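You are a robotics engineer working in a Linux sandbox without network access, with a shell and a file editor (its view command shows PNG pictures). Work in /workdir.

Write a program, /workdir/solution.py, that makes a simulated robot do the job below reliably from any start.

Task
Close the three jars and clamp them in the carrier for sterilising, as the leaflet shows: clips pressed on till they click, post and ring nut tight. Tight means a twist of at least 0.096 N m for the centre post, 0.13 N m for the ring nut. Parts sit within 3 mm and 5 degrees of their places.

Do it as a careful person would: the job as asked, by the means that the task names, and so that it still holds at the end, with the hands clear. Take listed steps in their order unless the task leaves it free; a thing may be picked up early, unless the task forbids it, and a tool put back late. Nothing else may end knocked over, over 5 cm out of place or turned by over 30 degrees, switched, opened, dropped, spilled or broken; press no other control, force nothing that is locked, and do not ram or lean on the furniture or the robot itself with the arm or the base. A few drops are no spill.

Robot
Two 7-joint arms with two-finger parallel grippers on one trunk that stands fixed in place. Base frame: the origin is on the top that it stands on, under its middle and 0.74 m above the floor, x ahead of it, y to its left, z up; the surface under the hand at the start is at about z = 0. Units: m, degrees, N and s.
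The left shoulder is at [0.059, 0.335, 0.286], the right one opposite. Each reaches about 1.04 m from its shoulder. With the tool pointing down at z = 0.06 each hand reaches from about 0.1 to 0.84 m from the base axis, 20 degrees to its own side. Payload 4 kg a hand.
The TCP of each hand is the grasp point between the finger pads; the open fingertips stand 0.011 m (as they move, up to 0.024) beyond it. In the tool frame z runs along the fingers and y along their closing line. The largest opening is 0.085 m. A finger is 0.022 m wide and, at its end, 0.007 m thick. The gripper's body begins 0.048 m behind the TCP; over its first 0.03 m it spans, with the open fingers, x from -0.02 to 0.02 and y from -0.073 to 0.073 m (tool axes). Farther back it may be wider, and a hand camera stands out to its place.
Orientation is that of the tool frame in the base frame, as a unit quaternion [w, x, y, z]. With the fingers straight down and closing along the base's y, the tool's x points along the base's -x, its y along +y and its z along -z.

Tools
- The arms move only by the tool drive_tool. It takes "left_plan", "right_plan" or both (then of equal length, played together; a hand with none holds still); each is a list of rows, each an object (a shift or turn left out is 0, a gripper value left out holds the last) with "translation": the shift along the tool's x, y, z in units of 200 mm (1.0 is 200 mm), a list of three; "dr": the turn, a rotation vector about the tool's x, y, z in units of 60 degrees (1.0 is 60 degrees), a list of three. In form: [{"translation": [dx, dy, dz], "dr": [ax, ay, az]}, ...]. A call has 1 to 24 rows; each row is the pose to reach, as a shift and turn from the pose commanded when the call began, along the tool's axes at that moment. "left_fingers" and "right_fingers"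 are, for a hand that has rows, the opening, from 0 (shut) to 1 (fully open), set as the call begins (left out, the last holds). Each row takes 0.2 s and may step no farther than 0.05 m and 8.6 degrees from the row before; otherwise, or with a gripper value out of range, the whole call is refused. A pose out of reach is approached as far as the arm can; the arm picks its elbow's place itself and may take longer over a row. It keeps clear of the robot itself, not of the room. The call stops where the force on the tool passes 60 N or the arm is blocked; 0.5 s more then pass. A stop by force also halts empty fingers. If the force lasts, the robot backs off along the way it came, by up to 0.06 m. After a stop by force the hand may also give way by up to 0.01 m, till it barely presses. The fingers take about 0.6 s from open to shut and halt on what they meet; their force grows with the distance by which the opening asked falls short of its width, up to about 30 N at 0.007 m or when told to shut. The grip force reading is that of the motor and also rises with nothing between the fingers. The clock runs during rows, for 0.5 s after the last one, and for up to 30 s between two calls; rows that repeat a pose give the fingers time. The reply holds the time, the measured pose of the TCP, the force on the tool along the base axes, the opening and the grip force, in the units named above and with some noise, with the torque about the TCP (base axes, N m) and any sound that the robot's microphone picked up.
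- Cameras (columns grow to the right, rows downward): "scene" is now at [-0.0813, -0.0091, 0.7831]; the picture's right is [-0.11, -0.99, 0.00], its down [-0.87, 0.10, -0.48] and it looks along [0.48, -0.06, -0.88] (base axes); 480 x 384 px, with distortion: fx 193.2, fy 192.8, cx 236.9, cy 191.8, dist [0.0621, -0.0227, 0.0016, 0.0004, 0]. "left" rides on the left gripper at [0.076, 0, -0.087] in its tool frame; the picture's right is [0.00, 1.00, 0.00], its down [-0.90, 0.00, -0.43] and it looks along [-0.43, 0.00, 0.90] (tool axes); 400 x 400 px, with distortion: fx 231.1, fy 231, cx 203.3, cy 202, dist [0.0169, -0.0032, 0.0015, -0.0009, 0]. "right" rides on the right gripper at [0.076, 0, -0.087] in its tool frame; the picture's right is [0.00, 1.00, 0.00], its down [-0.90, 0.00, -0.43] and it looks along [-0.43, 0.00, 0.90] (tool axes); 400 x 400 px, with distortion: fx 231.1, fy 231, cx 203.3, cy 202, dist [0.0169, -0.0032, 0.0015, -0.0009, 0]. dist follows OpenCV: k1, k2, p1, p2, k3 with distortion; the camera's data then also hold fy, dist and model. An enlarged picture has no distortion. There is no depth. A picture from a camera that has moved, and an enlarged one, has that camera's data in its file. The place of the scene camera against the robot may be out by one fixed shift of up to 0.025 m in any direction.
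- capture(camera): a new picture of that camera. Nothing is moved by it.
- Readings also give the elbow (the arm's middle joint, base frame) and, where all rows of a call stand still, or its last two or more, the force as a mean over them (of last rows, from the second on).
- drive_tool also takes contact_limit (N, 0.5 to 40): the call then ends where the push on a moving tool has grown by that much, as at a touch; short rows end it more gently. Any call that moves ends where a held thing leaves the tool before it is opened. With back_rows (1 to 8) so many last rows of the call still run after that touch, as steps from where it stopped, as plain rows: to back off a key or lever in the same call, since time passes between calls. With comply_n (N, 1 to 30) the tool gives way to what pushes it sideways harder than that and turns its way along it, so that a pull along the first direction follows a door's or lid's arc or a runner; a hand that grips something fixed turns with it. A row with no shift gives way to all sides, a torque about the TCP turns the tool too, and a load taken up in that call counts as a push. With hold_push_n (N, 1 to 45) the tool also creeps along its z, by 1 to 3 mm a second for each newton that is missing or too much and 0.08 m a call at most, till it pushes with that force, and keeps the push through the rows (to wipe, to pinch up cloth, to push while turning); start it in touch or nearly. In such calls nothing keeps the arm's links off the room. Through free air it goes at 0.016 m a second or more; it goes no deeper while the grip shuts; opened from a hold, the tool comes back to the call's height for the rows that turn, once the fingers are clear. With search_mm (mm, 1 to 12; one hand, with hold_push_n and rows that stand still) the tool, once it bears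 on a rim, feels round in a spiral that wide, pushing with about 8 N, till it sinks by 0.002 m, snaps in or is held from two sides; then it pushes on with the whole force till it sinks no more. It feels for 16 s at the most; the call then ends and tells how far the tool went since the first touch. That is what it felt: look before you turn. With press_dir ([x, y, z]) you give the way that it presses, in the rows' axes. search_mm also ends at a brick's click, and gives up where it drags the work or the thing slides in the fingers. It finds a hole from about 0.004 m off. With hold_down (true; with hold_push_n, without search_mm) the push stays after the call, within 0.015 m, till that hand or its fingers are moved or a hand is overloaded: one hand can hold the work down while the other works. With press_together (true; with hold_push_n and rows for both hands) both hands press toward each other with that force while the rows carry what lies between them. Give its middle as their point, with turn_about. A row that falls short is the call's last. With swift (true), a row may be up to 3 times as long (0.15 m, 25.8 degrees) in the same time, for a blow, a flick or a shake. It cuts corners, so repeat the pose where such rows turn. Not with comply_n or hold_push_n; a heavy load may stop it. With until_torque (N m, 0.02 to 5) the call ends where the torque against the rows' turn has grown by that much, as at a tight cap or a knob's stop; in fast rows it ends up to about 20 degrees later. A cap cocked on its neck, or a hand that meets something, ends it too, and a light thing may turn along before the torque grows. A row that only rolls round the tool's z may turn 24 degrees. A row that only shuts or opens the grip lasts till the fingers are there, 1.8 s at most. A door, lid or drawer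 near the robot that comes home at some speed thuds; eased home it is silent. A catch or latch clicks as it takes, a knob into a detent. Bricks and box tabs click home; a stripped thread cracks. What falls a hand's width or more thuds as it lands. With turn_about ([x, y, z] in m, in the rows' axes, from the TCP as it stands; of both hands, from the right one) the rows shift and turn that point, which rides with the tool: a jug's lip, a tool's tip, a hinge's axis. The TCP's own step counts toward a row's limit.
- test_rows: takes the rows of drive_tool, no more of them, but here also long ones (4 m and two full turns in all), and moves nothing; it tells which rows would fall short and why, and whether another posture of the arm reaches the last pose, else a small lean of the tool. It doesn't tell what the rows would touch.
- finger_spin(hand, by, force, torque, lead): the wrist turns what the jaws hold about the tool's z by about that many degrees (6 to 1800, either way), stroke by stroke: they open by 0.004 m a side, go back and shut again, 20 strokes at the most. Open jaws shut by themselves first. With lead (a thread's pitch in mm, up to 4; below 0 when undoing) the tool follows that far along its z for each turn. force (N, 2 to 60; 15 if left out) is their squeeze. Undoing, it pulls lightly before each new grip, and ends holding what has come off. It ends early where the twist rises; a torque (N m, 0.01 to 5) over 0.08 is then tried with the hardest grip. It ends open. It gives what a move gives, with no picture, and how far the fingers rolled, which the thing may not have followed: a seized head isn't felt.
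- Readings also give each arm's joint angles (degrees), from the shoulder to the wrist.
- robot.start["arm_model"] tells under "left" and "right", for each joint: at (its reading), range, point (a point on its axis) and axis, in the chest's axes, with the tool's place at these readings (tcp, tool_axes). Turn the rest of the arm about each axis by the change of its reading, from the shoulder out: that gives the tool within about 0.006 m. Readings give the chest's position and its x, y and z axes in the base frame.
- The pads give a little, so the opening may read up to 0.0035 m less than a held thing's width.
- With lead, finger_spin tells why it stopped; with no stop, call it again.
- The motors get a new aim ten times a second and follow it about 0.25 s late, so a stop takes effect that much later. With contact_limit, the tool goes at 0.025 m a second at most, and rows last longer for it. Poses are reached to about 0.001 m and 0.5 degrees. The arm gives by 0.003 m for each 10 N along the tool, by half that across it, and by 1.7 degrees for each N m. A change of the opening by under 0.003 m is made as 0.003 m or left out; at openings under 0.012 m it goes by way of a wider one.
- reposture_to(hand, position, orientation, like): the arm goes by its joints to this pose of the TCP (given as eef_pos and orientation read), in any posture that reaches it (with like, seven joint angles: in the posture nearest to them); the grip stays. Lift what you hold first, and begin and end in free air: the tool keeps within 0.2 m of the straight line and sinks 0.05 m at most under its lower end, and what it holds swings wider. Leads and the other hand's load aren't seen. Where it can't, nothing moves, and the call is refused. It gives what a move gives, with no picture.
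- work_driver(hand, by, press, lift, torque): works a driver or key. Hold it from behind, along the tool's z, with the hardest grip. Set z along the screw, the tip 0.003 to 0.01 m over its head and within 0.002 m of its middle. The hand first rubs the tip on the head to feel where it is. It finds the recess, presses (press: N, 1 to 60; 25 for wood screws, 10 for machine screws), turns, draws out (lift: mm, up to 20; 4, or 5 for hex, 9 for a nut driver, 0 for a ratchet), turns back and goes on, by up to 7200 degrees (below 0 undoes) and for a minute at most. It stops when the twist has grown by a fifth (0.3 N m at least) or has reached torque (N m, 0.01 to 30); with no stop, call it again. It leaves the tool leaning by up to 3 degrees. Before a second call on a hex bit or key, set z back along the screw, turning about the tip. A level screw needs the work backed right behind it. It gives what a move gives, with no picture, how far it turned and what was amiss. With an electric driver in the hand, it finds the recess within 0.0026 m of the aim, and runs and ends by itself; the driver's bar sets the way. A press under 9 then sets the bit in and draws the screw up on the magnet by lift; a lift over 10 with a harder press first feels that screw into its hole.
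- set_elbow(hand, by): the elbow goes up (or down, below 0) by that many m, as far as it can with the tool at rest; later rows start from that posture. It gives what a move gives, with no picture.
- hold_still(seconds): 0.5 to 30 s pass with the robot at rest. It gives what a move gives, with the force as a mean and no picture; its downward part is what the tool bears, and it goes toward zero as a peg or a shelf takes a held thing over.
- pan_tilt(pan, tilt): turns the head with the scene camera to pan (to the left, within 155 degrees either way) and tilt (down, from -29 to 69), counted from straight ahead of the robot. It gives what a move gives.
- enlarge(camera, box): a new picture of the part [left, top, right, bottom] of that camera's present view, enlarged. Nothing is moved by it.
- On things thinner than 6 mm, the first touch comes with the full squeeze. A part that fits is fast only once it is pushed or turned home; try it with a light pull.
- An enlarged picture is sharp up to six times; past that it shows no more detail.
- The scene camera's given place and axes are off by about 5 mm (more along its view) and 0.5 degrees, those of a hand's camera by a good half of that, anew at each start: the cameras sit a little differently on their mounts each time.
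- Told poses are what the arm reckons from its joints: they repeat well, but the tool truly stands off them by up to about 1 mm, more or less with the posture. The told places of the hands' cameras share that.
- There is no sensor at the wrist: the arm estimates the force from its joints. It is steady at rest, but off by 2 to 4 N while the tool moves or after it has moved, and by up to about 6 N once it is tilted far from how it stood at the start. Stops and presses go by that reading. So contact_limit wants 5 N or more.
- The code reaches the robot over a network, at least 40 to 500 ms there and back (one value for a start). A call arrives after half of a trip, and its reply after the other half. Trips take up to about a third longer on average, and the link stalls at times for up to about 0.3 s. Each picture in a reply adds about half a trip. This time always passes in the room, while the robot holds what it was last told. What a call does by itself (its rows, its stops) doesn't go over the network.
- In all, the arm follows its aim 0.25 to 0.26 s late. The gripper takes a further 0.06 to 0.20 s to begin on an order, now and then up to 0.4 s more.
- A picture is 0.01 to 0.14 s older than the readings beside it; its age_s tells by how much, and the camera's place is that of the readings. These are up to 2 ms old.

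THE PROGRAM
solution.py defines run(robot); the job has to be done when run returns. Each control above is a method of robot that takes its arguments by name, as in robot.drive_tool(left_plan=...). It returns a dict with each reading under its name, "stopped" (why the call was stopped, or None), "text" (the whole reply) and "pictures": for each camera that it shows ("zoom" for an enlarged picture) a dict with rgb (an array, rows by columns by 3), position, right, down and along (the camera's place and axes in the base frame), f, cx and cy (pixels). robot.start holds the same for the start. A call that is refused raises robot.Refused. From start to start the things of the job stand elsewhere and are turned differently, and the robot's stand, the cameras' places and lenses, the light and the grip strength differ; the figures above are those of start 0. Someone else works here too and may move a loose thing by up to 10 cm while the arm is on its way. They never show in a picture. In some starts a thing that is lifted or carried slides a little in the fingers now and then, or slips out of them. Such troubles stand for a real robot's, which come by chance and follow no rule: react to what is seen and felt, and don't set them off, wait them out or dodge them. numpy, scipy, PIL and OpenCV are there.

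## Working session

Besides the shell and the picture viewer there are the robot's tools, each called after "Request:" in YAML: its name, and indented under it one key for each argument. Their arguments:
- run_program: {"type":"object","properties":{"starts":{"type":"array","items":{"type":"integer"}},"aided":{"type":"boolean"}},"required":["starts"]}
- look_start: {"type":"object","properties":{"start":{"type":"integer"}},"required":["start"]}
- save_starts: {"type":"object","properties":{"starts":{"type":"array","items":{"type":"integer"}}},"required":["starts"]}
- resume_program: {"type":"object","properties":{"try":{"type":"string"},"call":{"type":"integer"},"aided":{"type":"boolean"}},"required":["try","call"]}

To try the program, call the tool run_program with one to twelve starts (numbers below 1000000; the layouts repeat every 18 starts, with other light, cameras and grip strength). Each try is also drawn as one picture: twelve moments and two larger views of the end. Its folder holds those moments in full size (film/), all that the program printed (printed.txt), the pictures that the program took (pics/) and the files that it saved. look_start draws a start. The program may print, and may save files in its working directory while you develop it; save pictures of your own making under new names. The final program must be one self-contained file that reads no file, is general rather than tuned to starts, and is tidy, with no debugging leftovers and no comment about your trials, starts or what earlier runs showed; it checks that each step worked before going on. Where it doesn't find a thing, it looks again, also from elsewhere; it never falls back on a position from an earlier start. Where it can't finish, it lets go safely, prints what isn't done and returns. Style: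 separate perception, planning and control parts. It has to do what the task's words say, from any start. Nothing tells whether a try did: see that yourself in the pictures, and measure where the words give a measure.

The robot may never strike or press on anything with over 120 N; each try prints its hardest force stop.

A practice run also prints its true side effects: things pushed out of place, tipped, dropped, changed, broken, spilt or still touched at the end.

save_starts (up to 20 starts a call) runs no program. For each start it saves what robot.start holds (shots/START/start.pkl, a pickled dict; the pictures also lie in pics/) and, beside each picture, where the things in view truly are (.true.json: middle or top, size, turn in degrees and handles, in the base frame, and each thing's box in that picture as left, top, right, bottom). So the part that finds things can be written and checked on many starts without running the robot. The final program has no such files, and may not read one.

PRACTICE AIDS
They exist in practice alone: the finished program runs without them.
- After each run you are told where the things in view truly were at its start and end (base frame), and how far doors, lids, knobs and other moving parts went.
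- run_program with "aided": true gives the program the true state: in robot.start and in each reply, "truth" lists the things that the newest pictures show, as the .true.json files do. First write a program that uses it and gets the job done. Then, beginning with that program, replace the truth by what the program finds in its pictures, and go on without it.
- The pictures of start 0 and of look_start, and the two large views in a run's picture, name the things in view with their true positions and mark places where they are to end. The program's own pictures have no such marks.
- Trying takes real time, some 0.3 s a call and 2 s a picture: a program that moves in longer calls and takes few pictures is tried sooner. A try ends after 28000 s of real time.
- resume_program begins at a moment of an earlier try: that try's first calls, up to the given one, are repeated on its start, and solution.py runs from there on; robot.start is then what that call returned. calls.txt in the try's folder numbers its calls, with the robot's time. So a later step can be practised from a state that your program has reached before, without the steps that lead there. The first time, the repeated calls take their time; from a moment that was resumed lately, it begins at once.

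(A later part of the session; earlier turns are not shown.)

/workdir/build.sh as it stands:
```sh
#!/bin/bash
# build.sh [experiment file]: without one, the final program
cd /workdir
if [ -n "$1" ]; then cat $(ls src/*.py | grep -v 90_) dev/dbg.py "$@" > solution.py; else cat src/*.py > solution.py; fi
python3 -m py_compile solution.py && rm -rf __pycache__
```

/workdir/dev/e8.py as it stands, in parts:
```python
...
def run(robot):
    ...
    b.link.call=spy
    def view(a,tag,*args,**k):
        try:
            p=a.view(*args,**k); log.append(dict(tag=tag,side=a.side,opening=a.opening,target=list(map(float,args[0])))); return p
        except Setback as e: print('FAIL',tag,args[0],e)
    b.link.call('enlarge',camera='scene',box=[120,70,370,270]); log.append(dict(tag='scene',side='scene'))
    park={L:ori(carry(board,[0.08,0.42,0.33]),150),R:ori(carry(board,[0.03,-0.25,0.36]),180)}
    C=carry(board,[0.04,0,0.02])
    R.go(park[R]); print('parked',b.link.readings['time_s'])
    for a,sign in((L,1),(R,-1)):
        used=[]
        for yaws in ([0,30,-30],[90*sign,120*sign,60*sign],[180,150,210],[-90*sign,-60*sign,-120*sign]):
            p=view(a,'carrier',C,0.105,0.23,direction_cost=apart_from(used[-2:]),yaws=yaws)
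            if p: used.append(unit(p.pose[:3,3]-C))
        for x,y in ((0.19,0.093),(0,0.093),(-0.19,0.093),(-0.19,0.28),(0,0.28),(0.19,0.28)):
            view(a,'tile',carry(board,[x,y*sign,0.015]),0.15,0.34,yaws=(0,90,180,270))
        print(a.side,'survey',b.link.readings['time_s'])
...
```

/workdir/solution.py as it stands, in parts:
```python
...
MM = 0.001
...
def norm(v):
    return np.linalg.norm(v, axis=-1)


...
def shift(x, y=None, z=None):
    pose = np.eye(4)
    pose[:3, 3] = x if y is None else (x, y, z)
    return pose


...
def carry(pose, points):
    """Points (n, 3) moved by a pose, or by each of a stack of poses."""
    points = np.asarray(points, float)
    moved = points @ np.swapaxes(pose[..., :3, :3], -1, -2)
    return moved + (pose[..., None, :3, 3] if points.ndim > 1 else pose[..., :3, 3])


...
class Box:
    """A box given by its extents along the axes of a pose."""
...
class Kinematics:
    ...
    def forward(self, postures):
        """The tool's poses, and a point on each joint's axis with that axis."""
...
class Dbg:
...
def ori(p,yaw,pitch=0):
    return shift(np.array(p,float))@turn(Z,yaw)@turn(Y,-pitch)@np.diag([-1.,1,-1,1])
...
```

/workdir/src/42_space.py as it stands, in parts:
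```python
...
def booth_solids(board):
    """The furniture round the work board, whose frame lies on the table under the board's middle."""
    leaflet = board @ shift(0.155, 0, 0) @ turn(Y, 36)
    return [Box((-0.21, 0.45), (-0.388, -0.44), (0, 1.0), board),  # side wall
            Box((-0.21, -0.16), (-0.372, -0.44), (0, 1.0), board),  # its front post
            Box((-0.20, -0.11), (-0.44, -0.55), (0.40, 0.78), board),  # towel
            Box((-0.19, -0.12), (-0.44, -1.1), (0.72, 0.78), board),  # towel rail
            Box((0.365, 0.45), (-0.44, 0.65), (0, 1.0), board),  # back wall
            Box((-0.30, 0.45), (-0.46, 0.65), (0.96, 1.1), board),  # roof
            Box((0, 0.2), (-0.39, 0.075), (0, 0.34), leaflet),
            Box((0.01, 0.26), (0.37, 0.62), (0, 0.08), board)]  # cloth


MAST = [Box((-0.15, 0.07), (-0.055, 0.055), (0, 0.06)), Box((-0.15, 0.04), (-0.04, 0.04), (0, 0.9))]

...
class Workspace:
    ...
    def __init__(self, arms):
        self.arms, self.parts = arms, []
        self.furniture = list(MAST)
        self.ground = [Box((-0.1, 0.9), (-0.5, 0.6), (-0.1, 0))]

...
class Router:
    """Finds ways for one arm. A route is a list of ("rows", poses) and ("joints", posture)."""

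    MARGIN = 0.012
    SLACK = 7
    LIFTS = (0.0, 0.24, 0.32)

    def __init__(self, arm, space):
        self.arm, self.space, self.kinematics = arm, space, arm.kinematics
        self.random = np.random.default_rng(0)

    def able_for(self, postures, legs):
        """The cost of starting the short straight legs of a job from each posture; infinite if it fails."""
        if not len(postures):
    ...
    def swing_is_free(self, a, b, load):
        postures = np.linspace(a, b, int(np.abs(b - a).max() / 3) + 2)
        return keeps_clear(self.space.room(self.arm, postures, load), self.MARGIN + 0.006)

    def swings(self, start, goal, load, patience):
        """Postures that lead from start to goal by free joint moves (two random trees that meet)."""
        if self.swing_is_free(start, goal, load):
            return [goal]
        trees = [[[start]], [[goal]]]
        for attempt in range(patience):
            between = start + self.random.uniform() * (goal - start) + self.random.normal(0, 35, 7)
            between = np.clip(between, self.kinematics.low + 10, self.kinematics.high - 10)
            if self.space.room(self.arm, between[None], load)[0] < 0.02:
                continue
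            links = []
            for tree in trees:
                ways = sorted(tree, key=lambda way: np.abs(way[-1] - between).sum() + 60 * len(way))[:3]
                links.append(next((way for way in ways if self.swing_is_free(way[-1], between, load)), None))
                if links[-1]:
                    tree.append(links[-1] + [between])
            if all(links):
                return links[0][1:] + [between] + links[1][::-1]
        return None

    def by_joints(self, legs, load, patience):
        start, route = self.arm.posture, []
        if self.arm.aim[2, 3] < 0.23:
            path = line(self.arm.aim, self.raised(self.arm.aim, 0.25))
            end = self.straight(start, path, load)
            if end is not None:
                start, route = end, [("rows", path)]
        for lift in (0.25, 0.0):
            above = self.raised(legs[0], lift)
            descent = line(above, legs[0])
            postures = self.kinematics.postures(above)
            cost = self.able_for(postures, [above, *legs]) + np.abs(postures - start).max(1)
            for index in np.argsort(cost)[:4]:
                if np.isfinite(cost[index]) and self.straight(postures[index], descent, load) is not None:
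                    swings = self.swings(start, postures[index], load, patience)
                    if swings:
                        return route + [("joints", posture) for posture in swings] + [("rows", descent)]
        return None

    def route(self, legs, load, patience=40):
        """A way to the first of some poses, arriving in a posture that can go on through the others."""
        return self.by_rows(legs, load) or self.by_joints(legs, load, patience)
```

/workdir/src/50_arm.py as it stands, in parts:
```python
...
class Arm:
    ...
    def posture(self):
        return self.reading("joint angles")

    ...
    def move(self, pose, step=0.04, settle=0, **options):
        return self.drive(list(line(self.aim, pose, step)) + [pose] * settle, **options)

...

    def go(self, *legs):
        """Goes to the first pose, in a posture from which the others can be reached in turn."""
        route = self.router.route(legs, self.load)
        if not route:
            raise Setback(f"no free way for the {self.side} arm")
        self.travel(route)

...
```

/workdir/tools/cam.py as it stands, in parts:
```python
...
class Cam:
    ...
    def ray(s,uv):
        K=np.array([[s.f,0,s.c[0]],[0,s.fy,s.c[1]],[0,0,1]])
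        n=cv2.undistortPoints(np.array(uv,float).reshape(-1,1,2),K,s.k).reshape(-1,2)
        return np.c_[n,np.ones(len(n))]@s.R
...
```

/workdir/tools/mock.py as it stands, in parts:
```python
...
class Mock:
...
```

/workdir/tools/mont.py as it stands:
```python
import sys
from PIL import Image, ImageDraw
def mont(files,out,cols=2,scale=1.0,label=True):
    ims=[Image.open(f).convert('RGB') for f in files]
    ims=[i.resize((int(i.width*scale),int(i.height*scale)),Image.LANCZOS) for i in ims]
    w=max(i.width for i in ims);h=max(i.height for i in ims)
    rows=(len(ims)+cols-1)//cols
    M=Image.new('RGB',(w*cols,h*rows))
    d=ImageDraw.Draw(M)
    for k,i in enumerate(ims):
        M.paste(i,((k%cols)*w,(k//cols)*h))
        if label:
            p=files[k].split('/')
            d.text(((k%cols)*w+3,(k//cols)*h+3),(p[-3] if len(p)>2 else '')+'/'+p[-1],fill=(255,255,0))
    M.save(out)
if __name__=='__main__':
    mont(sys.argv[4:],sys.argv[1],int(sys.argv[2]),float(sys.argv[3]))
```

View /workdir/v/a.png

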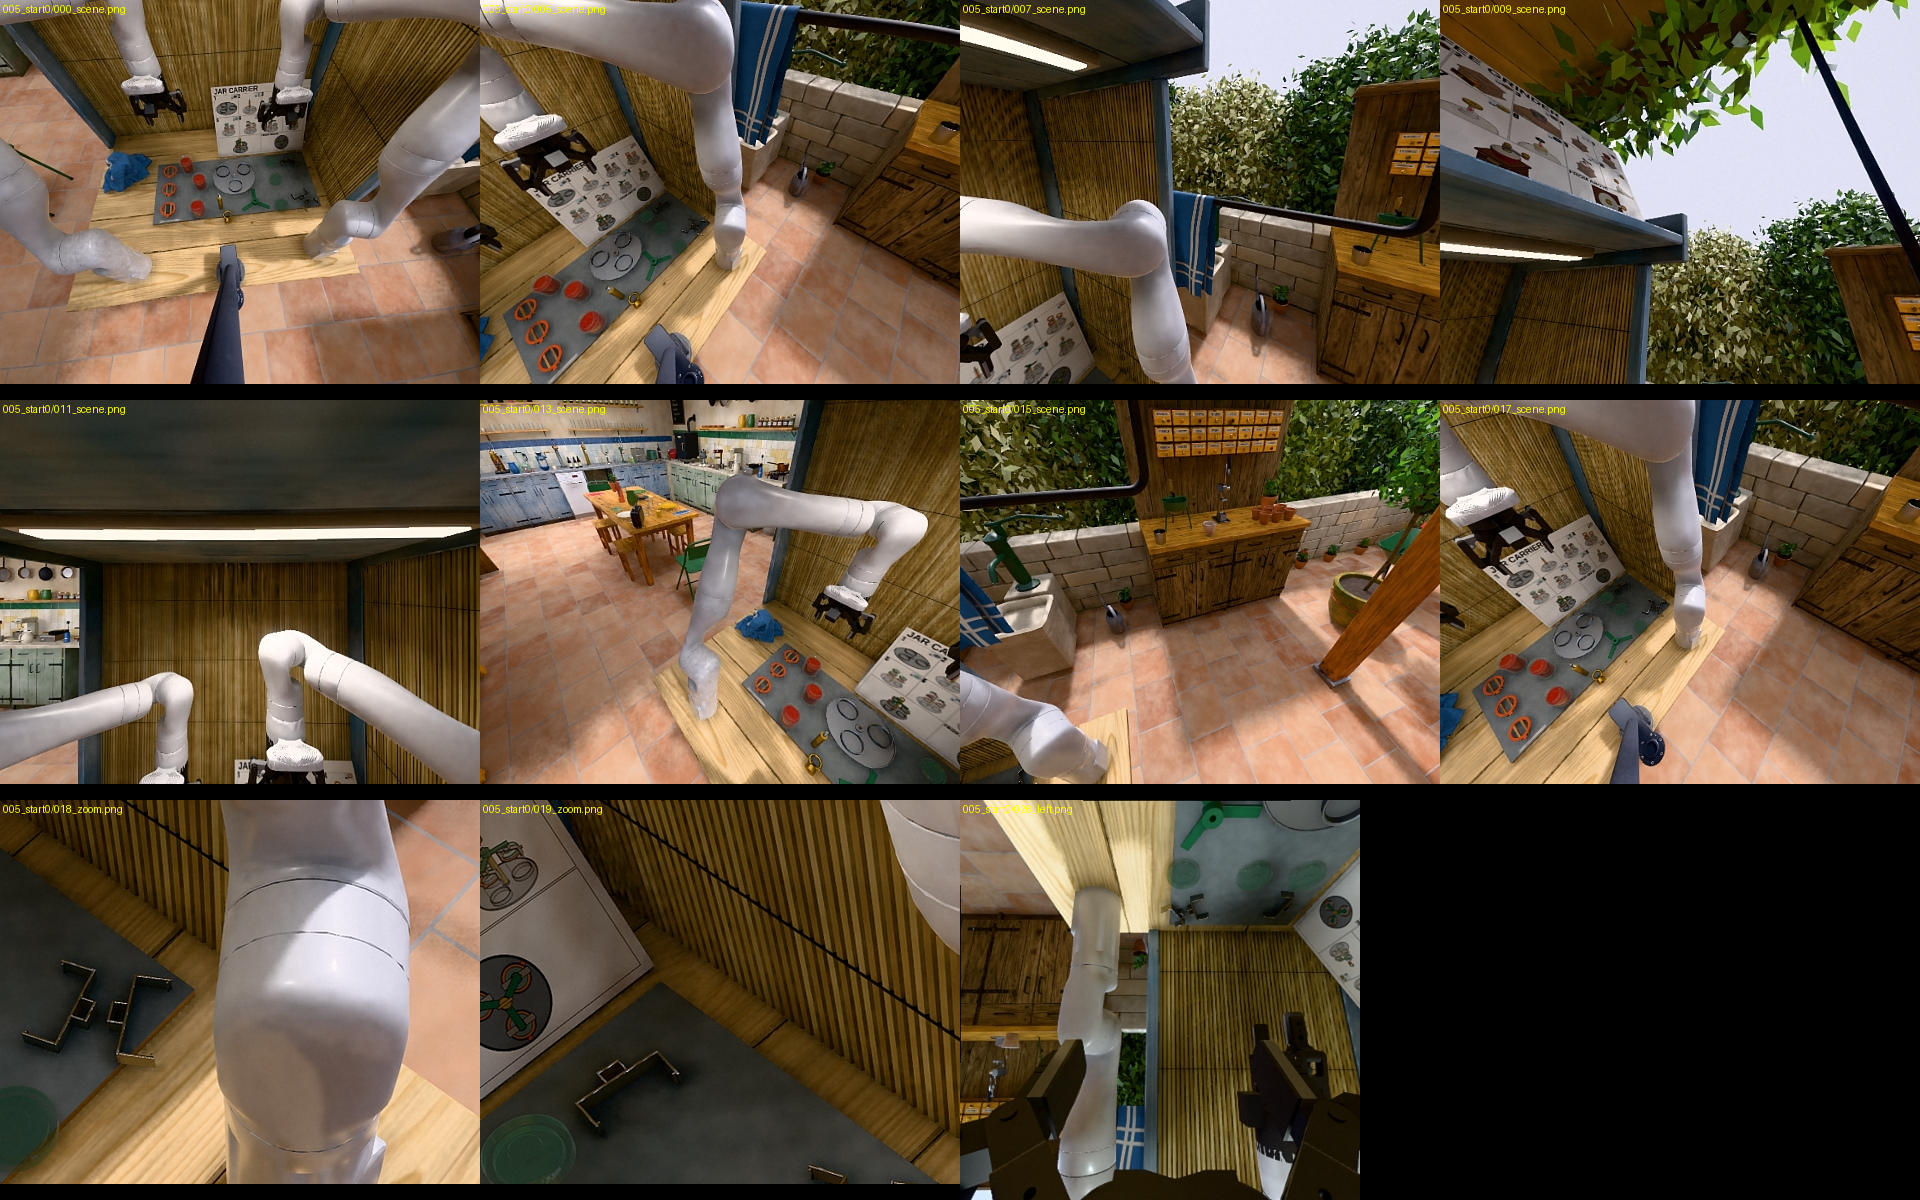

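```bash
cd /workdir && python3 - <<'E'
import sys; sys.path.insert(0,'tools')
from cam import *
def ony(c,uv,y):
    r=c.ray(uv); return (c.p+r*((y-c.p[1])/r[:,1])[:,None]).round(3)
c=Cam('runs/005_start0/pics/007_scene.png')
print(c.p); print(ony(c,[(258,202),(350,219),(440,230),(465,218),(475,190),(255,195),(243,297),(215,195)],-0.487))
c=Cam('runs/005_start0/pics/015_scene.png')
print(c.p); print(ony(c,[(0,103),(100,96),(165,89),(180,70),(172,0),(52,232)],-0.487))
c=Cam('runs/005_start0/pics/009_scene.png')
print(c.p); print(ony(c,[(478,245),(420,130),(362,20)],-0.487))
c=Cam('runs/005_start0/pics/005_scene.png')
print(c.p); print(ony(c,[(320,12),(479,38),(290,145),(318,8)],-0.487))
E
```

```text
[-0.0996 -0.1049  0.8684]
[[ 0.066 -0.487  0.735]
 [-0.111 -0.487  0.732]
 [-0.222 -0.487  0.739]
 [-0.243 -0.487  0.762]
 [-0.244 -0.487  0.802]
 [ 0.074 -0.487  0.75 ]
 [ 0.102 -0.487  0.465]
 [ 0.185 -0.487  0.734]]
[-0.1965 -0.1006  0.8178]
[[ 0.012 -0.487  0.735]
 [-0.11  -0.487  0.734]
 [-0.208 -0.487  0.738]
 [-0.237 -0.487  0.764]
 [-0.242 -0.487  0.844]
 [ 0.078 -0.487  0.482]]
[-0.1117 -0.084   0.9476]
[[-0.256 -0.487  0.998]
 [-0.256 -0.487  1.199]
 [-0.25  -0.487  1.568]]
[-0.0987 -0.073   0.7999]
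[[ 0.075 -0.487  0.739]
 [-0.131 -0.487  0.736]
 [ 0.067 -0.487  0.486]
 [ 0.08  -0.487  0.744]]
```

```bash
cd /workdir && python3 - <<'E'
s=open('/workdir/src/42_space.py').read()
s=s.replace('''            Box((-0.20, -0.11), (-0.44, -0.55), (0.40, 0.78), board),  # towel
            Box((-0.19, -0.12), (-0.44, -1.1), (0.72, 0.78), board),  # towel rail
''','''            Box((-0.305, 0), (-0.415, -0.45), (0.42, 0.75), board),  # towel
            Box((-0.64, 0), (-0.41, -0.45), (0.71, 0.76), board),  # towel rail
            Box((-0.64, -0.58), (-0.41, -0.45), (0.71, 1.5), board),  # its stay
''')
s=s.replace('''MAST = [Box((-0.15, 0.07), (-0.055, 0.055), (0, 0.06)), Box((-0.15, 0.04), (-0.04, 0.04), (0, 0.9))]''','''MAST = [Box((-0.15, 0.07), (-0.055, 0.055), (0, 0.06)), Box((-0.2, 0.04), (-0.04, 0.04), (0, 0.9)),
        Box((-0.28, -0.02), (-0.12, 0.12), (0.72, 1.0))]''')
s=s.replace("self.ground = [Box((-0.1, 0.9), (-0.5, 0.6), (-0.1, 0))]","self.ground = [Box((-1.2, 1.2), (-1.4, 1.4), (-1, 0))]")
i=s.index("    def swings("); j=s.index("    def by_joints(")
s=s[:i]+'''    def swings(self, start, goal, load, patience):
        """Postures that lead from start to goal by free joint moves (two random trees that meet)."""
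        if self.swing_is_free(start, goal, load):
            return [goal]
        trees = [[[start]], [[goal]]]
        for attempt in range(patience):
            aim = start + self.random.uniform() * (goal - start) + self.random.normal(0, min(30 + attempt, 80), 7)
            aim = np.clip(aim, self.kinematics.low + 10, self.kinematics.high - 10)
            ends = []
            for tree in trees[::1 if attempt % 2 else -1]:
                way = min(tree, key=lambda way: norm((way[-1] - aim) * self.WEIGHTS))
                reached = self.free_stretch(way[-1], aim, load)
                if reached is None:
                    break
                tree.append(way + [reached])
                ends.append(aim := reached)
            if len(ends) == 2 and np.allclose(*ends):
                return self.shortened(trees[0][-1] + trees[1][-1][-2::-1], load)
        return None

    def free_stretch(self, a, b, load):
        """The farthest posture on the way from a to b that a free joint move reaches, if it is worth the move."""
        postures = np.linspace(a, b, int(np.abs(b - a).max() / 3) + 2)
        room = self.space.room(self.arm, postures, load)
        tight = np.flatnonzero(room < min(room[0] - 0.5 * MM, self.SWING_MARGIN))
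        good = np.flatnonzero(room[:tight[0] if len(tight) else None] > self.SWING_MARGIN + 2 * MM)
        return postures[good[-1]] if len(good) and good[-1] > 2 else None

    def shortened(self, postures, load):
        for _ in range(8 * len(postures)):
            first, last = np.sort(self.random.uniform(0, len(postures) - 1, 2))
            i, j = int(first), int(last)
            a = postures[i] + (first - i) * (postures[i + 1] - postures[i])
            b = postures[j] + (last - j) * (postures[j + 1] - postures[j])
            if j - i > 1 and self.space.room(self.arm, np.linspace(a, b, 40), load).min() > self.SWING_MARGIN:
                postures = postures[:i + 1] + [a, b] + postures[j + 1:]
        kept = [0]
        while kept[-1] < len(postures) - 1:
            kept.append(next((j for j in range(len(postures) - 1, kept[-1] + 1, -1)
                              if self.swing_is_free(postures[kept[-1]], postures[j], load)), kept[-1] + 1))
        return [postures[index] for index in kept[1:]]

'''+s[j:]
s=s.replace("self.MARGIN + 0.006)","self.SWING_MARGIN)").replace("    SLACK = 7\n","    SWING_MARGIN = 0.018\n    WEIGHTS = np.array([1, 1, 0.8, 0.8, 0.4, 0.4, 0.1])\n    SLACK = 7\n")
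open('/workdir/src/42_space.py','w').write(s)
s=open('/workdir/src/50_arm.py').read()
s=s.replace('''    def go(self, *legs):''','''    def go(self, *legs, patience=40):''').replace("self.router.route(legs, self.load)\n        if not","self.router.route(legs, self.load, patience)\n        if not")
open('/workdir/src/50_arm.py','w').write(s)
E
sed -i 's/R.go(park\[R\]); print/R.go(park[R],patience=600); print/' dev/e8.py
cat > /tmp/t.py <<'E'
import sys,time; sys.path.insert(0,'/workdir/tools')
import mock,numpy as np
G={}; exec(open('/workdir/solution.py').read(),G); globals().update(G)
for seed in range(4):
    m=mock.Mock(3,G); board=shift(0.365,-0.105,0); b=Dbg(m,board); R=b.R; R.router.random=np.random.default_rng(seed)
    print(b.space.room(R,R.posture[None],R.load))
    t=time.time(); r=R.router.route([ori(carry(board,[0.03,-0.25,0.36]),180)],R.load,600); print(time.time()-t)
    for how,w in r or []:
        if how=='joints':
            T,P,_=R.kinematics.forward(w[None]); print(w.round(),T[0,:3,3].round(2),P[0,3].round(2))
E
./build.sh dev/e8.py && python3 /tmp/t.py
```

```text
[-0.0057]
2.2051422595977783
[ 59. -49.  68.  88.  38.  93. 155.] [ 0.28 -0.67  0.37] [-0.09 -0.61  0.57]
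[ -6. -69.  43. 124.  92.  41. 162.] [-0.03 -0.79  0.52] [-0.33 -0.3   0.44]
[ -5. -72.   0.  94.  34.  99. 100.] [-0.02 -0.49  0.57] [-0.34 -0.3   0.42]
[  7. -41. -18.  95.  29.  83. 117.] [ 0.25 -0.35  0.61] [-0.21 -0.37  0.6 ]
[ 67.  25. 104.  95. -24.  91.  38.] [ 0.39 -0.35  0.36] [ 0.14 -0.17  0.67]
[-0.0057]
4.096535682678223
[ -26. -106.   55.   94.   20.   92.  141.] [-0.19 -0.54  0.34] [-0.31 -0.16  0.18]
[ -8. -82.  30. 106. -18.  65.  85.] [ 0.06 -0.43  0.64] [-0.35 -0.28  0.35]
[-13. -70.   5. 118.   3.  65.  61.] [ 0.17 -0.39  0.52] [-0.33 -0.25  0.43]
[ 20. -25.  18. 107.   1.  86.  49.] [ 0.27 -0.34  0.4 ] [-0.1  -0.39  0.67]
[ 69.  23. 101.  97. -21.  91.  43.] [ 0.38 -0.34  0.35] [ 0.13 -0.18  0.67]
[ 67.  25. 104.  95. -24.  91.  38.] [ 0.39 -0.35  0.36] [ 0.14 -0.17  0.67]
[-0.0057]
3.0093047618865967
[  80. -102.   83.   64.   52.   57.   92.] [ 0.51 -0.86  0.05] [ 0.   -0.74  0.2 ]
[   8. -110.   -6.   76.   -1.   35.   45.] [-0.51 -0.35  0.7 ] [-0.33 -0.39  0.14]
[ 26. -27.  16. 113.   6.  79.  97.] [ 0.27 -0.33  0.38] [-0.11 -0.42  0.66]
[ 67.  25. 104.  95. -24.  91.  38.] [ 0.39 -0.35  0.36] [ 0.14 -0.17  0.67]
[-0.0057]
4.2368927001953125
[ 43. -98.  10.  44.  17. 102. 161.] [-0.16 -0.74  0.59] [-0.24 -0.62  0.23]
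[ 15. -90.  -4.  70.  -9. 101. 155.] [-0.18 -0.32  0.62] [-0.34 -0.45  0.28]
[  5.  -6.  12.  96. -42.  69. 117.] [ 0.46 -0.18  0.49] [ 0.02 -0.34  0.7 ]
[ 67.  25. 104.  95. -24.  91.  38.] [ 0.39 -0.35  0.36] [ 0.14 -0.17  0.67]
```

```bash
cd /workdir && sed -i 's/(-0.388, -0.44), (0, 1.0), board),  # side wall/(-0.388, -0.42), (0, 1.0), board),  # side wall/; s/(-0.372, -0.44), (0, 1.0), board),  # its front post/(-0.372, -0.425), (0, 1.0), board),  # its front post/' src/42_space.py && ./build.sh dev/e8.py && cd /tmp && for s in 3 4 11 16; do python3 /workdir/tools/mock.py $s | tail -12; done
```

```text
parked 24.4
left survey 62.8
left done 164.7
right survey 216.8
right done 281.6
MOCK done: cpu 43.1 sim 282 calls 94
parked 6.0
left survey 46.5
left done 119.5
right survey 162.3
right done 232.7
MOCK done: cpu 44.2 sim 233 calls 78
parked 11.4
left survey 46.4
left done 124.8
right survey 162.6
right done 233.4
MOCK done: cpu 21.8 sim 233 calls 81
parked 6.0
left survey 40.8
left done 128.5
right survey 177.8
right done 298.1
MOCK done: cpu 24.9 sim 298 calls 94
```

Request:
run_program:
  starts: [18,19,20,21,22,23,24,25,26]
  aided: true

```text
start 18: the program ran to its end; ended at 281 s after 153 calls; force stops 0; side effects: none; picture: runs/013_start18/film.png
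truly, at the start (base frame, m): little coulis jar middle [0.247, 0.106, 0.05], turned 169.0 degrees; rubber seal middle [0.269, 0.235, 0.019], turned -90.0 degrees; glass lid middle [0.235, -0.237, 0.018], turned -93.0 degrees; little coulis jar middle [0.371, 0.096, 0.05], turned -8.0 degrees; rubber seal middle [0.365, 0.235, 0.019], turned -90.0 degrees; glass lid middle [0.365, -0.24, 0.018], turned -90.0 degrees; little coulis jar middle [0.47, 0.152, 0.05], turned -179.0 degrees; rubber seal middle [0.461, 0.235, 0.019], turned -90.0 degrees; glass lid middle [0.461, -0.24, 0.018], turned -90.0 degrees; three-armed holder middle [0.278, -0.13, 0.018], turned 90.0 degrees; spring clip middle [0.274, -0.329, 0.017], turned -70.0 degrees; spring clip middle [0.228, -0.355, 0.017], turned 121.0 degrees; spring clip middle [0.453, -0.319, 0.017], turned 83.0 degrees; centre post middle [0.255, 0.015, 0.072], turned -90.0 degrees; ring nut middle [0.212, -0.008, 0.014], turned 88.0 degrees; jar carrier leaflet middle [0.629, -0.204, 0.133], turned -90.0 degrees
truly, at the end (base frame, m): little coulis jar middle [0.247, 0.106, 0.05], turned 169.0 degrees; rubber seal middle [0.269, 0.235, 0.019], turned -90.0 degrees; glass lid middle [0.235, -0.237, 0.018], turned -93.0 degrees; little coulis jar middle [0.371, 0.096, 0.05], turned -8.0 degrees; rubber seal middle [0.365, 0.235, 0.019], turned -90.0 degrees; glass lid middle [0.365, -0.24, 0.018], turned -90.0 degrees; little coulis jar middle [0.47, 0.152, 0.05], turned -179.0 degrees; rubber seal middle [0.461, 0.235, 0.019], turned -90.0 degrees; glass lid middle [0.461, -0.24, 0.018], turned -90.0 degrees; three-armed holder middle [0.278, -0.13, 0.018], turned 90.0 degrees; spring clip middle [0.274, -0.329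, 0.017], turned -70.0 degrees; spring clip middle [0.228, -0.355, 0.017], turned 121.0 degrees; spring clip middle [0.453, -0.319, 0.017], turned 83.0 degrees; centre post middle [0.255, 0.015, 0.072], turned -90.0 degrees; ring nut middle [0.212, -0.008, 0.014], turned 88.0 degrees; little blue t-shirt middle [0.486, 0.433, 0.035], its own corners (two of the hem, then the upper outer ends) [[0.411, 0.434, 0.002], [0.477, 0.44, 0.001], [0.539, 0.341, 0.001], [0.428, 0.515, 0.001]], the middle of its top edge [0.576, 0.41, 0.002], 21% lying open
parked 5.8
left survey 51.4
left done 136.1
right survey 175.9
right done 280.9

start 19: the program ran to its end; ended at 311 s after 164 calls; force stops 0; side effects: none; picture: runs/013_start19/film.png
truly, at the start (base frame, m): little coulis jar middle [0.225, 0.08, 0.05], turned -62.0 degrees; rubber seal middle [0.269, 0.235, 0.019], turned -90.0 degrees; glass lid middle [0.209, -0.256, 0.016], turned 116.0 degrees; little coulis jar middle [0.365, 0.13, 0.05], turned -90.0 degrees; rubber seal middle [0.365, 0.235, 0.019], turned -90.0 degrees; glass lid middle [0.365, -0.24, 0.018], turned -90.0 degrees; little coulis jar middle [0.488, 0.107, 0.05], turned -172.0 degrees; rubber seal middle [0.461, 0.235, 0.019], turned -90.0 degrees; glass lid middle [0.456, -0.207, 0.018], turned -25.0 degrees; three-armed holder middle [0.278, -0.13, 0.018], turned 90.0 degrees; spring clip middle [0.263, -0.396, 0.017], turned 4.0 degrees; spring clip middle [0.335, -0.307, 0.017], turned 14.0 degrees; spring clip middle [0.429, -0.389, 0.017], turned 165.0 degrees; centre post middle [0.255, 0.015, 0.072], turned -90.0 degrees; ring nut middle [0.27, -0.023, 0.02], turned 151.0 degrees; jar carrier leaflet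 middle [0.628, -0.203, 0.133], turned -90.0 degrees
truly, at the end (base frame, m): little coulis jar middle [0.225, 0.08, 0.05], turned -62.0 degrees; rubber seal middle [0.269, 0.235, 0.019], turned -90.0 degrees; glass lid middle [0.209, -0.256, 0.016], turned 116.0 degrees; little coulis jar middle [0.365, 0.13, 0.05], turned -90.0 degrees; rubber seal middle [0.365, 0.235, 0.019], turned -90.0 degrees; glass lid middle [0.365, -0.24, 0.018], turned -90.0 degrees; little coulis jar middle [0.488, 0.107, 0.05], turned -172.0 degrees; rubber seal middle [0.461, 0.235, 0.019], turned -90.0 degrees; glass lid middle [0.456, -0.207, 0.018], turned -25.0 degrees; three-armed holder middle [0.278, -0.13, 0.018], turned 90.0 degrees; spring clip middle [0.263, -0.396, 0.017], turned 4.0 degrees; spring clip middle [0.335, -0.307, 0.017], turned 14.0 degrees; spring clip middle [0.429, -0.389, 0.017], turned 165.0 degrees; centre post middle [0.255, 0.015, 0.072], turned -90.0 degrees; ring nut middle [0.27, -0.023, 0.02], turned 151.0 degrees; little blue t-shirt middle [0.486, 0.433, 0.035], its own corners (two of the hem, then the upper outer ends) [[0.411, 0.435, 0.002], [0.477, 0.44, 0.001], [0.539, 0.342, 0.001], [0.428, 0.515, 0.001]], the middle of its top edge [0.575, 0.41, 0.002], 21% lying open
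parked 10.4
left survey 49.3
left done 134.1
right survey 186.2
right done 310.6

start 20: the program ran to its end; ended at 341 s after 153 calls; force stops 0; side effects: none; picture: runs/013_start20/film.png
truly, at the start (base frame, m): little coulis jar middle [0.223, 0.147, 0.05], turned -143.0 degrees; rubber seal middle [0.269, 0.235, 0.019], turned -90.0 degrees; glass lid middle [0.358, -0.412, 0.017], turned -132.0 degrees; little coulis jar middle [0.368, 0.11, 0.05], turned 151.0 degrees; rubber seal middle [0.365, 0.235, 0.019], turned -90.0 degrees; glass lid middle [0.365, -0.24, 0.018], turned -90.0 degrees; little coulis jar middle [0.495, 0.134, 0.05], turned 134.0 degrees; rubber seal middle [0.461, 0.235, 0.019], turned -90.0 degrees; glass lid middle [0.482, -0.207, 0.018], turned -77.0 degrees; three-armed holder middle [0.215, -0.111, 0.018], turned -155.0 degrees; spring clip middle [0.214, -0.398, 0.017], turned -108.0 degrees; spring clip middle [0.308, -0.296, 0.017], turned -171.0 degrees; spring clip middle [0.482, -0.406, 0.017], turned 84.0 degrees; centre post middle [0.255, 0.015, 0.072], turned -90.0 degrees; ring nut middle [0.257, 0.055, 0.02], turned 38.0 degrees; jar carrier leaflet middle [0.632, -0.228, 0.133], turned -89.0 degrees
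truly, at the end (base frame, m): little coulis jar middle [0.223, 0.147, 0.05], turned -143.0 degrees; rubber seal middle [0.269, 0.235, 0.019], turned -90.0 degrees; glass lid middle [0.358, -0.412, 0.017], turned -132.0 degrees; little coulis jar middle [0.368, 0.11, 0.05], turned 151.0 degrees; rubber seal middle [0.365, 0.235, 0.019], turned -90.0 degrees; glass lid middle [0.365, -0.24, 0.018], turned -90.0 degrees; little coulis jar middle [0.495, 0.134, 0.05], turned 134.0 degrees; rubber seal middle [0.461, 0.235, 0.019], turned -90.0 degrees; glass lid middle [0.482, -0.207, 0.018], turned -77.0 degrees; three-armed holder middle [0.215, -0.111, 0.018], turned -155.0 degrees; spring clip middle [0.214, -0.398, 0.017], turned -108.0 degrees; spring clip middle [0.308, -0.296, 0.017], turned -171.0 degrees; spring clip middle [0.482, -0.406, 0.017], turned 84.0 degrees; centre post middle [0.255, 0.015, 0.072], turned -90.0 degrees; ring nut middle [0.257, 0.055, 0.02], turned 38.0 degrees; little blue t-shirt middle [0.486, 0.433, 0.035], its own corners (two of the hem, then the upper outer ends) [[0.411, 0.435, 0.002], [0.477, 0.44, 0.001], [0.539, 0.342, 0.001], [0.428, 0.515, 0.001]], the middle of its top edge [0.575, 0.41, 0.002], 21% lying open
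parked 7.1
left survey 56.4
left done 153.8
right survey 202.6
right done 340.8

start 21: the program ran to its end; ended at 309 s after 155 calls; force stops 0; side effects: none; picture: runs/013_start21/film.png
truly, at the start (base frame, m): little coulis jar middle [0.233, 0.059, 0.05], turned -121.0 degrees; rubber seal middle [0.269, 0.185, 0.019], turned -90.0 degrees; glass lid middle [0.281, -0.289, 0.018], turned -176.0 degrees; little coulis jar middle [0.389, 0.046, 0.05], turned 85.0 degrees; rubber seal middle [0.365, 0.185, 0.019], turned -90.0 degrees; glass lid middle [0.365, -0.29, 0.018], turned -90.0 degrees; little coulis jar middle [0.507, 0.057, 0.05], turned 84.0 degrees; rubber seal middle [0.461, 0.185, 0.019], turned -90.0 degrees; glass lid middle [0.467, -0.274, 0.018], turned -131.0 degrees; three-armed holder middle [0.278, -0.18, 0.018], turned 90.0 degrees; spring clip middle [0.3, -0.459, 0.018], turned -37.0 degrees; spring clip middle [0.255, -0.384, 0.017], turned -87.0 degrees; spring clip middle [0.422, -0.423, 0.017], turned -36.0 degrees; centre post middle [0.255, -0.035, 0.072], turned -90.0 degrees; ring nut middle [0.201, -0.071, 0.015], turned -90.0 degrees; jar carrier leaflet middle [0.638, -0.266, 0.133], turned -89.0 degrees
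truly, at the end (base frame, m): little coulis jar middle [0.233, 0.059, 0.05], turned -121.0 degrees; rubber seal middle [0.269, 0.185, 0.019], turned -90.0 degrees; glass lid middle [0.3, -0.265, 0.018], turned -178.0 degrees; little coulis jar middle [0.389, 0.046, 0.05], turned 85.0 degrees; rubber seal middle [0.365, 0.185, 0.019], turned -90.0 degrees; glass lid middle [0.365, -0.29, 0.018], turned -90.0 degrees; little coulis jar middle [0.507, 0.057, 0.05], turned 84.0 degrees; rubber seal middle [0.461, 0.185, 0.019], turned -90.0 degrees; glass lid middle [0.467, -0.274, 0.018], turned -131.0 degrees; three-armed holder middle [0.278, -0.18, 0.018], turned 90.0 degrees; spring clip middle [0.3, -0.459, 0.018], turned -37.0 degrees; spring clip middle [0.255, -0.384, 0.017], turned -87.0 degrees; spring clip middle [0.422, -0.423, 0.017], turned -36.0 degrees; centre post middle [0.255, -0.035, 0.072], turned -90.0 degrees; ring nut middle [0.201, -0.071, 0.015], turned -90.0 degrees; little blue t-shirt middle [0.486, 0.383, 0.035], its own corners (two of the hem, then the upper outer ends) [[0.411, 0.385, 0.002], [0.477, 0.39, 0.001], [0.539, 0.292, 0.001], [0.428, 0.465, 0.001]], the middle of its top edge [0.575, 0.36, 0.002], 21% lying open
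parked 9.4
left survey 59.2
left done 150.0
right survey 189.0
FAIL clip [ 0.2991 -0.4611  0.0155] the right arm could not change its posture: it found no way there; nothing moved
right done 308.5

start 22: the program crashed; ended at 18 s after 2 calls; force stops 0; side effects: none; picture: runs/013_start22/film.png
truly, at the start (base frame, m): little coulis jar middle [0.169, 0.14, 0.05], turned 122.0 degrees; rubber seal middle [0.219, 0.235, 0.019], turned -90.0 degrees; glass lid middle [0.23, -0.262, 0.018], turned 78.0 degrees; little coulis jar middle [0.343, 0.112, 0.05], turned 148.0 degrees; rubber seal middle [0.315, 0.235, 0.019], turned -90.0 degrees; glass lid middle [0.315, -0.24, 0.018], turned -90.0 degrees; little coulis jar middle [0.445, 0.116, 0.05], turned -44.0 degrees; rubber seal middle [0.411, 0.235, 0.019], turned -90.0 degrees; glass lid middle [0.411, -0.24, 0.018], turned -90.0 degrees; three-armed holder middle [0.228, -0.13, 0.018], turned 90.0 degrees; spring clip middle [0.244, -0.412, 0.016], turned 31.0 degrees; spring clip middle [0.315, -0.345, 0.03], turned -90.0 degrees; spring clip middle [0.449, -0.358, 0.017], turned -88.0 degrees; centre post middle [0.205, 0.015, 0.072], turned -90.0 degrees; ring nut middle [0.155, -0.036, 0.015], turned -90.0 degrees; little blue t-shirt middle [0.436, 0.433, 0.035], its own corners (two of the hem, then the upper outer ends) [[0.361, 0.434, 0.002], [0.427, 0.44, 0.001], [0.489, 0.341, 0.001], [0.378, 0.515, 0.001]], the middle of its top edge [0.526, 0.41, 0.002], 21% lying open
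truly, at the end (base frame, m): little coulis jar middle [0.169, 0.14, 0.05], turned 122.0 degrees; rubber seal middle [0.219, 0.235, 0.019], turned -90.0 degrees; glass lid middle [0.23, -0.262, 0.018], turned 78.0 degrees; little coulis jar middle [0.343, 0.112, 0.05], turned 148.0 degrees; rubber seal middle [0.315, 0.235, 0.019], turned -90.0 degrees; glass lid middle [0.315, -0.24, 0.018], turned -90.0 degrees; little coulis jar middle [0.445, 0.116, 0.05], turned -44.0 degrees; rubber seal middle [0.411, 0.235, 0.019], turned -90.0 degrees; glass lid middle [0.411, -0.24, 0.018], turned -90.0 degrees; three-armed holder middle [0.228, -0.13, 0.018], turned 90.0 degrees; spring clip middle [0.244, -0.412, 0.016], turned 31.0 degrees; spring clip middle [0.315, -0.345, 0.03], turned -90.0 degrees; spring clip middle [0.449, -0.358, 0.017], turned -88.0 degrees; centre post middle [0.205, 0.015, 0.072], turned -90.0 degrees; ring nut middle [0.155, -0.036, 0.015], turned -90.0 degrees; little blue t-shirt middle [0.436, 0.433, 0.035], its own corners (two of the hem, then the upper outer ends) [[0.361, 0.434, 0.002], [0.427, 0.44, 0.001], [0.489, 0.341, 0.001], [0.378, 0.515, 0.001]], the middle of its top edge [0.526, 0.41, 0.002], 21% lying open
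   !! call 2 reposture_to stopped (right hand): the arm was blocked (forearm on something outside); the commanded pose is now the measured one
Traceback (most recent call last):
  File "solution.py", line 1004, in run
    R.go(park[R],patience=600); print('parked',b.link.readings['time_s'])
    ~~~~^^^^^^^^^^^^^^^^^^^^^^
  File "solution.py", line 902, in go
    self.travel(route)
    ~~~~~~~~~~~^^^^^^^
  File "solution.py", line 891, in travel
    self.swing(where)
    ~~~~~~~~~~^^^^^^^
  File "solution.py", line 886, in swing
    raise Setback(f"the {self.side} arm did not take the planned posture")
<run_path>.Setback: the right arm did not take the planned posture

start 23: the program ran to its end; ended at 363 s after 154 calls; force stops 0; side effects: none; picture: runs/013_start23/film.png
truly, at the start (base frame, m): little coulis jar middle [0.222, 0.093, 0.05], turned -90.0 degrees; rubber seal middle [0.219, 0.235, 0.019], turned -90.0 degrees; glass lid middle [0.219, -0.24, 0.018], turned -90.0 degrees; little coulis jar middle [0.315, 0.13, 0.05], turned -90.0 degrees; rubber seal middle [0.315, 0.235, 0.019], turned -90.0 degrees; glass lid middle [0.315, -0.24, 0.018], turned -90.0 degrees; little coulis jar middle [0.419, 0.111, 0.05], turned 75.0 degrees; rubber seal middle [0.411, 0.235, 0.019], turned -90.0 degrees; glass lid middle [0.411, -0.24, 0.018], turned -90.0 degrees; three-armed holder middle [0.228, -0.13, 0.018], turned 90.0 degrees; spring clip middle [0.24, -0.415, 0.014], turned -15.0 degrees; spring clip middle [0.274, -0.314, 0.017], turned 126.0 degrees; spring clip middle [0.348, -0.377, 0.017], turned -39.0 degrees; centre post middle [0.205, 0.015, 0.072], turned -90.0 degrees; ring nut middle [0.2, -0.045, 0.037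], turned -90.0 degrees; jar carrier leaflet middle [0.587, -0.215, 0.133], turned -91.0 degrees
truly, at the end (base frame, m): little coulis jar middle [0.222, 0.093, 0.05], turned -90.0 degrees; rubber seal middle [0.219, 0.235, 0.019], turned -90.0 degrees; glass lid middle [0.219, -0.24, 0.018], turned -90.0 degrees; little coulis jar middle [0.315, 0.13, 0.05], turned -90.0 degrees; rubber seal middle [0.315, 0.235, 0.019], turned -90.0 degrees; glass lid middle [0.315, -0.24, 0.018], turned -90.0 degrees; little coulis jar middle [0.419, 0.111, 0.05], turned 75.0 degrees; rubber seal middle [0.411, 0.235, 0.019], turned -90.0 degrees; glass lid middle [0.411, -0.24, 0.018], turned -90.0 degrees; three-armed holder middle [0.228, -0.13, 0.018], turned 90.0 degrees; spring clip middle [0.24, -0.415, 0.014], turned -15.0 degrees; spring clip middle [0.214, -0.328, 0.017], turned 138.0 degrees; spring clip middle [0.348, -0.377, 0.017], turned -39.0 degrees; centre post middle [0.205, 0.015, 0.072], turned -90.0 degrees; ring nut middle [0.2, -0.045, 0.037], turned -90.0 degrees; little blue t-shirt middle [0.436, 0.433, 0.035], its own corners (two of the hem, then the upper outer ends) [[0.361, 0.435, 0.002], [0.427, 0.44, 0.001], [0.489, 0.342, 0.001], [0.378, 0.515, 0.001]], the middle of its top edge [0.525, 0.41, 0.002], 21% lying open
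parked 7.3
left survey 45.5
left done 134.3
right survey 180.5
right done 362.7

start 24: the program ran to its end; ended at 358 s after 146 calls; force stops 0; side effects: none; picture: runs/013_start24/film.png
truly, at the start (base frame, m): little coulis jar middle [0.143, 0.091, 0.029], turned -97.0 degrees; rubber seal middle [0.269, 0.235, 0.019], turned -90.0 degrees; glass lid middle [0.257, -0.253, 0.018], turned -68.0 degrees; little coulis jar middle [0.365, 0.13, 0.05], turned -90.0 degrees; rubber seal middle [0.365, 0.235, 0.019], turned -90.0 degrees; glass lid middle [0.372, -0.258, 0.018], turned -79.0 degrees; little coulis jar middle [0.586, 0.119, 0.029], turned -95.0 degrees; rubber seal middle [0.461, 0.235, 0.019], turned -90.0 degrees; glass lid middle [0.466, -0.265, 0.018], turned -4.0 degrees; three-armed holder middle [0.278, -0.13, 0.018], turned 90.0 degrees; spring clip middle [0.221, -0.363, 0.017], turned -126.0 degrees; spring clip middle [0.338, -0.348, 0.017], turned 93.0 degrees; spring clip middle [0.382, -0.408, 0.017], turned -90.0 degrees; centre post middle [0.255, 0.015, 0.072], turned -90.0 degrees; ring nut middle [0.25, -0.045, 0.037], turned -90.0 degrees; jar carrier leaflet middle [0.632, -0.215, 0.133], turned -90.0 degrees
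truly, at the end (base frame, m): little coulis jar middle [0.143, 0.091, 0.029], turned -97.0 degrees; rubber seal middle [0.269, 0.235, 0.019], turned -90.0 degrees; glass lid middle [0.257, -0.253, 0.018], turned -68.0 degrees; little coulis jar middle [0.365, 0.13, 0.05], turned -90.0 degrees; rubber seal middle [0.365, 0.235, 0.019], turned -90.0 degrees; glass lid middle [0.372, -0.258, 0.018], turned -79.0 degrees; little coulis jar middle [0.586, 0.119, 0.029], turned -95.0 degrees; rubber seal middle [0.461, 0.235, 0.019], turned -90.0 degrees; glass lid middle [0.466, -0.265, 0.018], turned -4.0 degrees; three-armed holder middle [0.278, -0.13, 0.018], turned 90.0 degrees; spring clip middle [0.221, -0.363, 0.017], turned -126.0 degrees; spring clip middle [0.338, -0.348, 0.017], turned 93.0 degrees; spring clip middle [0.382, -0.408, 0.017], turned -90.0 degrees; centre post middle [0.255, 0.015, 0.072], turned -90.0 degrees; ring nut middle [0.25, -0.045, 0.037], turned -90.0 degrees; little blue t-shirt middle [0.486, 0.433, 0.035], its own corners (two of the hem, then the upper outer ends) [[0.411, 0.434, 0.002], [0.477, 0.44, 0.001], [0.539, 0.341, 0.001], [0.428, 0.515, 0.001]], the middle of its top edge [0.576, 0.41, 0.002], 21% lying open
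parked 11.5
left survey 55.3
left done 157.9
right survey 199.9
FAIL clip [ 0.224  -0.3626  0.0154] the right arm did not take the planned posture
right done 358.1

start 25: the program ran to its end; ended at 340 s after 150 calls; force stops 0; side effects: none; picture: runs/013_start25/film.png
truly, at the start (base frame, m): little coulis jar middle [0.221, 0.144, 0.05], turned 83.0 degrees; rubber seal middle [0.219, 0.235, 0.019], turned -90.0 degrees; glass lid middle [0.163, -0.253, 0.017], turned 122.0 degrees; little coulis jar middle [0.315, 0.13, 0.05], turned -90.0 degrees; rubber seal middle [0.315, 0.235, 0.019], turned -90.0 degrees; glass lid middle [0.315, -0.24, 0.018], turned -90.0 degrees; little coulis jar middle [0.449, 0.111, 0.05], turned -157.0 degrees; rubber seal middle [0.411, 0.235, 0.019], turned -90.0 degrees; glass lid middle [0.411, -0.24, 0.018], turned -90.0 degrees; three-armed holder middle [0.228, -0.13, 0.018], turned 90.0 degrees; spring clip middle [0.254, -0.41, 0.017], turned -32.0 degrees; spring clip middle [0.315, -0.345, 0.03], turned -90.0 degrees; spring clip middle [0.378, -0.341, 0.017], turned -169.0 degrees; centre post middle [0.205, 0.015, 0.072], turned -90.0 degrees; ring nut middle [0.167, 0.057, 0.014], turned 69.0 degrees; jar carrier leaflet middle [0.58, -0.22, 0.133], turned -90.0 degrees
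truly, at the end (base frame, m): little coulis jar middle [0.221, 0.144, 0.05], turned 83.0 degrees; rubber seal middle [0.219, 0.235, 0.019], turned -90.0 degrees; glass lid middle [0.163, -0.253, 0.017], turned 122.0 degrees; little coulis jar middle [0.315, 0.13, 0.05], turned -90.0 degrees; rubber seal middle [0.315, 0.235, 0.019], turned -90.0 degrees; glass lid middle [0.315, -0.24, 0.018], turned -90.0 degrees; little coulis jar middle [0.449, 0.111, 0.05], turned -157.0 degrees; rubber seal middle [0.411, 0.235, 0.019], turned -90.0 degrees; glass lid middle [0.411, -0.24, 0.018], turned -90.0 degrees; three-armed holder middle [0.228, -0.13, 0.018], turned 90.0 degrees; spring clip middle [0.254, -0.41, 0.017], turned -32.0 degrees; spring clip middle [0.315, -0.345, 0.03], turned -90.0 degrees; spring clip middle [0.378, -0.341, 0.017], turned -169.0 degrees; centre post middle [0.205, 0.015, 0.072], turned -90.0 degrees; ring nut middle [0.167, 0.057, 0.014], turned 69.0 degrees; little blue t-shirt middle [0.436, 0.433, 0.035], its own corners (two of the hem, then the upper outer ends) [[0.361, 0.435, 0.002], [0.427, 0.44, 0.001], [0.489, 0.342, 0.001], [0.378, 0.515, 0.001]], the middle of its top edge [0.525, 0.41, 0.002], 21% lying open
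parked 7.1
left survey 43.9
left done 147.9
right survey 192.9
right done 340.3

start 26: the program ran to its end; ended at 366 s after 149 calls; force stops 0; side effects: none; picture: runs/013_start26/film.png
truly, at the start (base frame, m): little coulis jar middle [0.247, 0.101, 0.05], turned -137.0 degrees; rubber seal middle [0.269, 0.235, 0.019], turned -90.0 degrees; glass lid middle [0.258, -0.31, 0.018], turned 102.0 degrees; little coulis jar middle [0.374, 0.112, 0.05], turned -137.0 degrees; rubber seal middle [0.365, 0.235, 0.019], turned -90.0 degrees; glass lid middle [0.365, -0.24, 0.018], turned -90.0 degrees; little coulis jar middle [0.58, 0.104, 0.03], turned 94.0 degrees; rubber seal middle [0.461, 0.235, 0.019], turned -90.0 degrees; glass lid middle [0.461, -0.24, 0.018], turned -90.0 degrees; three-armed holder middle [0.202, -0.137, 0.016], turned -49.0 degrees; spring clip middle [0.301, -0.408, 0.017], turned -176.0 degrees; spring clip middle [0.346, -0.372, 0.017], turned 19.0 degrees; spring clip middle [0.47, -0.392, 0.017], turned 165.0 degrees; centre post middle [0.255, 0.015, 0.072], turned -90.0 degrees; ring nut middle [0.208, 0.019, 0.014], turned 152.0 degrees; jar carrier leaflet middle [0.63, -0.22, 0.133], turned -90.0 degrees
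truly, at the end (base frame, m): little coulis jar middle [0.247, 0.101, 0.05], turned -137.0 degrees; rubber seal middle [0.269, 0.235, 0.019], turned -90.0 degrees; glass lid middle [0.258, -0.31, 0.018], turned 102.0 degrees; little coulis jar middle [0.374, 0.112, 0.05], turned -137.0 degrees; rubber seal middle [0.365, 0.235, 0.019], turned -90.0 degrees; glass lid middle [0.365, -0.24, 0.018], turned -90.0 degrees; little coulis jar middle [0.58, 0.104, 0.03], turned 94.0 degrees; rubber seal middle [0.461, 0.235, 0.019], turned -90.0 degrees; glass lid middle [0.461, -0.24, 0.018], turned -90.0 degrees; three-armed holder middle [0.202, -0.137, 0.016], turned -49.0 degrees; spring clip middle [0.301, -0.408, 0.017], turned -176.0 degrees; spring clip middle [0.346, -0.372, 0.017], turned 19.0 degrees; spring clip middle [0.47, -0.392, 0.017], turned 165.0 degrees; centre post middle [0.255, 0.015, 0.072], turned -90.0 degrees; ring nut middle [0.208, 0.019, 0.014], turned 152.0 degrees; little blue t-shirt middle [0.486, 0.433, 0.035], its own corners (two of the hem, then the upper outer ends) [[0.411, 0.434, 0.002], [0.477, 0.44, 0.001], [0.539, 0.341, 0.001], [0.428, 0.515, 0.001]], the middle of its top edge [0.576, 0.41, 0.002], 21% lying open
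parked 6.4
left survey 53.7
left done 161.1
right survey 213.4
right done 365.8
```

```bash
cd /workdir && cat runs/013_start22/calls.txt; cat > /tmp/t.py <<'E'
import sys,time; sys.path.insert(0,'/workdir/tools')
import mock,numpy as np,pickle
G={}; exec(open('/workdir/solution.py').read(),G); globals().update(G)
m=mock.Mock(4,G); board=shift(0.315,-0.055,0); b=Dbg(m,board); R=b.R
print(R.posture,b.space.room(R,R.posture[None],R.load))
r=R.router.route([ori(carry(board,[0.03,-0.25,0.36]),180)],R.load,600)
for how,w in r or []:
    if how=='joints':
        T,P,_=R.kinematics.forward(w[None]); print(w.round(),T[0,:3,3].round(2),P[0,3].round(2))
    else: print(len(w))
E
python3 /tmp/t.py; ls runs/013_start22 runs/013_start22/film;  python3 tools/mont.py v/a.png 4 0.7 runs/013_start22/film/*.png; grep -c reposture runs/013_start*/calls.txt
```

```text
1 0.3 s enlarge
2 17.9 s reposture_to
[ -7.6  16.2 -38.3  94.2  10.3  73.3 147.4] [0.0052]
24
runs/013_start22:
calls.txt
film
film.png
pics
printed.txt
solution.py

runs/013_start22/film:
00_0s.png
01_0s.png
02_0s.png
03_18s.png
04_18s.png
05_18s.png
06_18s.png
07_18s.png
08_18s.png
09_18s.png
10_18s.png
11_18s.png
runs/013_start18/calls.txt:11
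runs/013_start19/calls.txt:22
runs/013_start20/calls.txt:13
runs/013_start21/calls.txt:14
runs/013_start22/calls.txt:1
runs/013_start23/calls.txt:13
runs/013_start24/calls.txt:9
runs/013_start25/calls.txt:10
runs/013_start26/calls.txt:11
```

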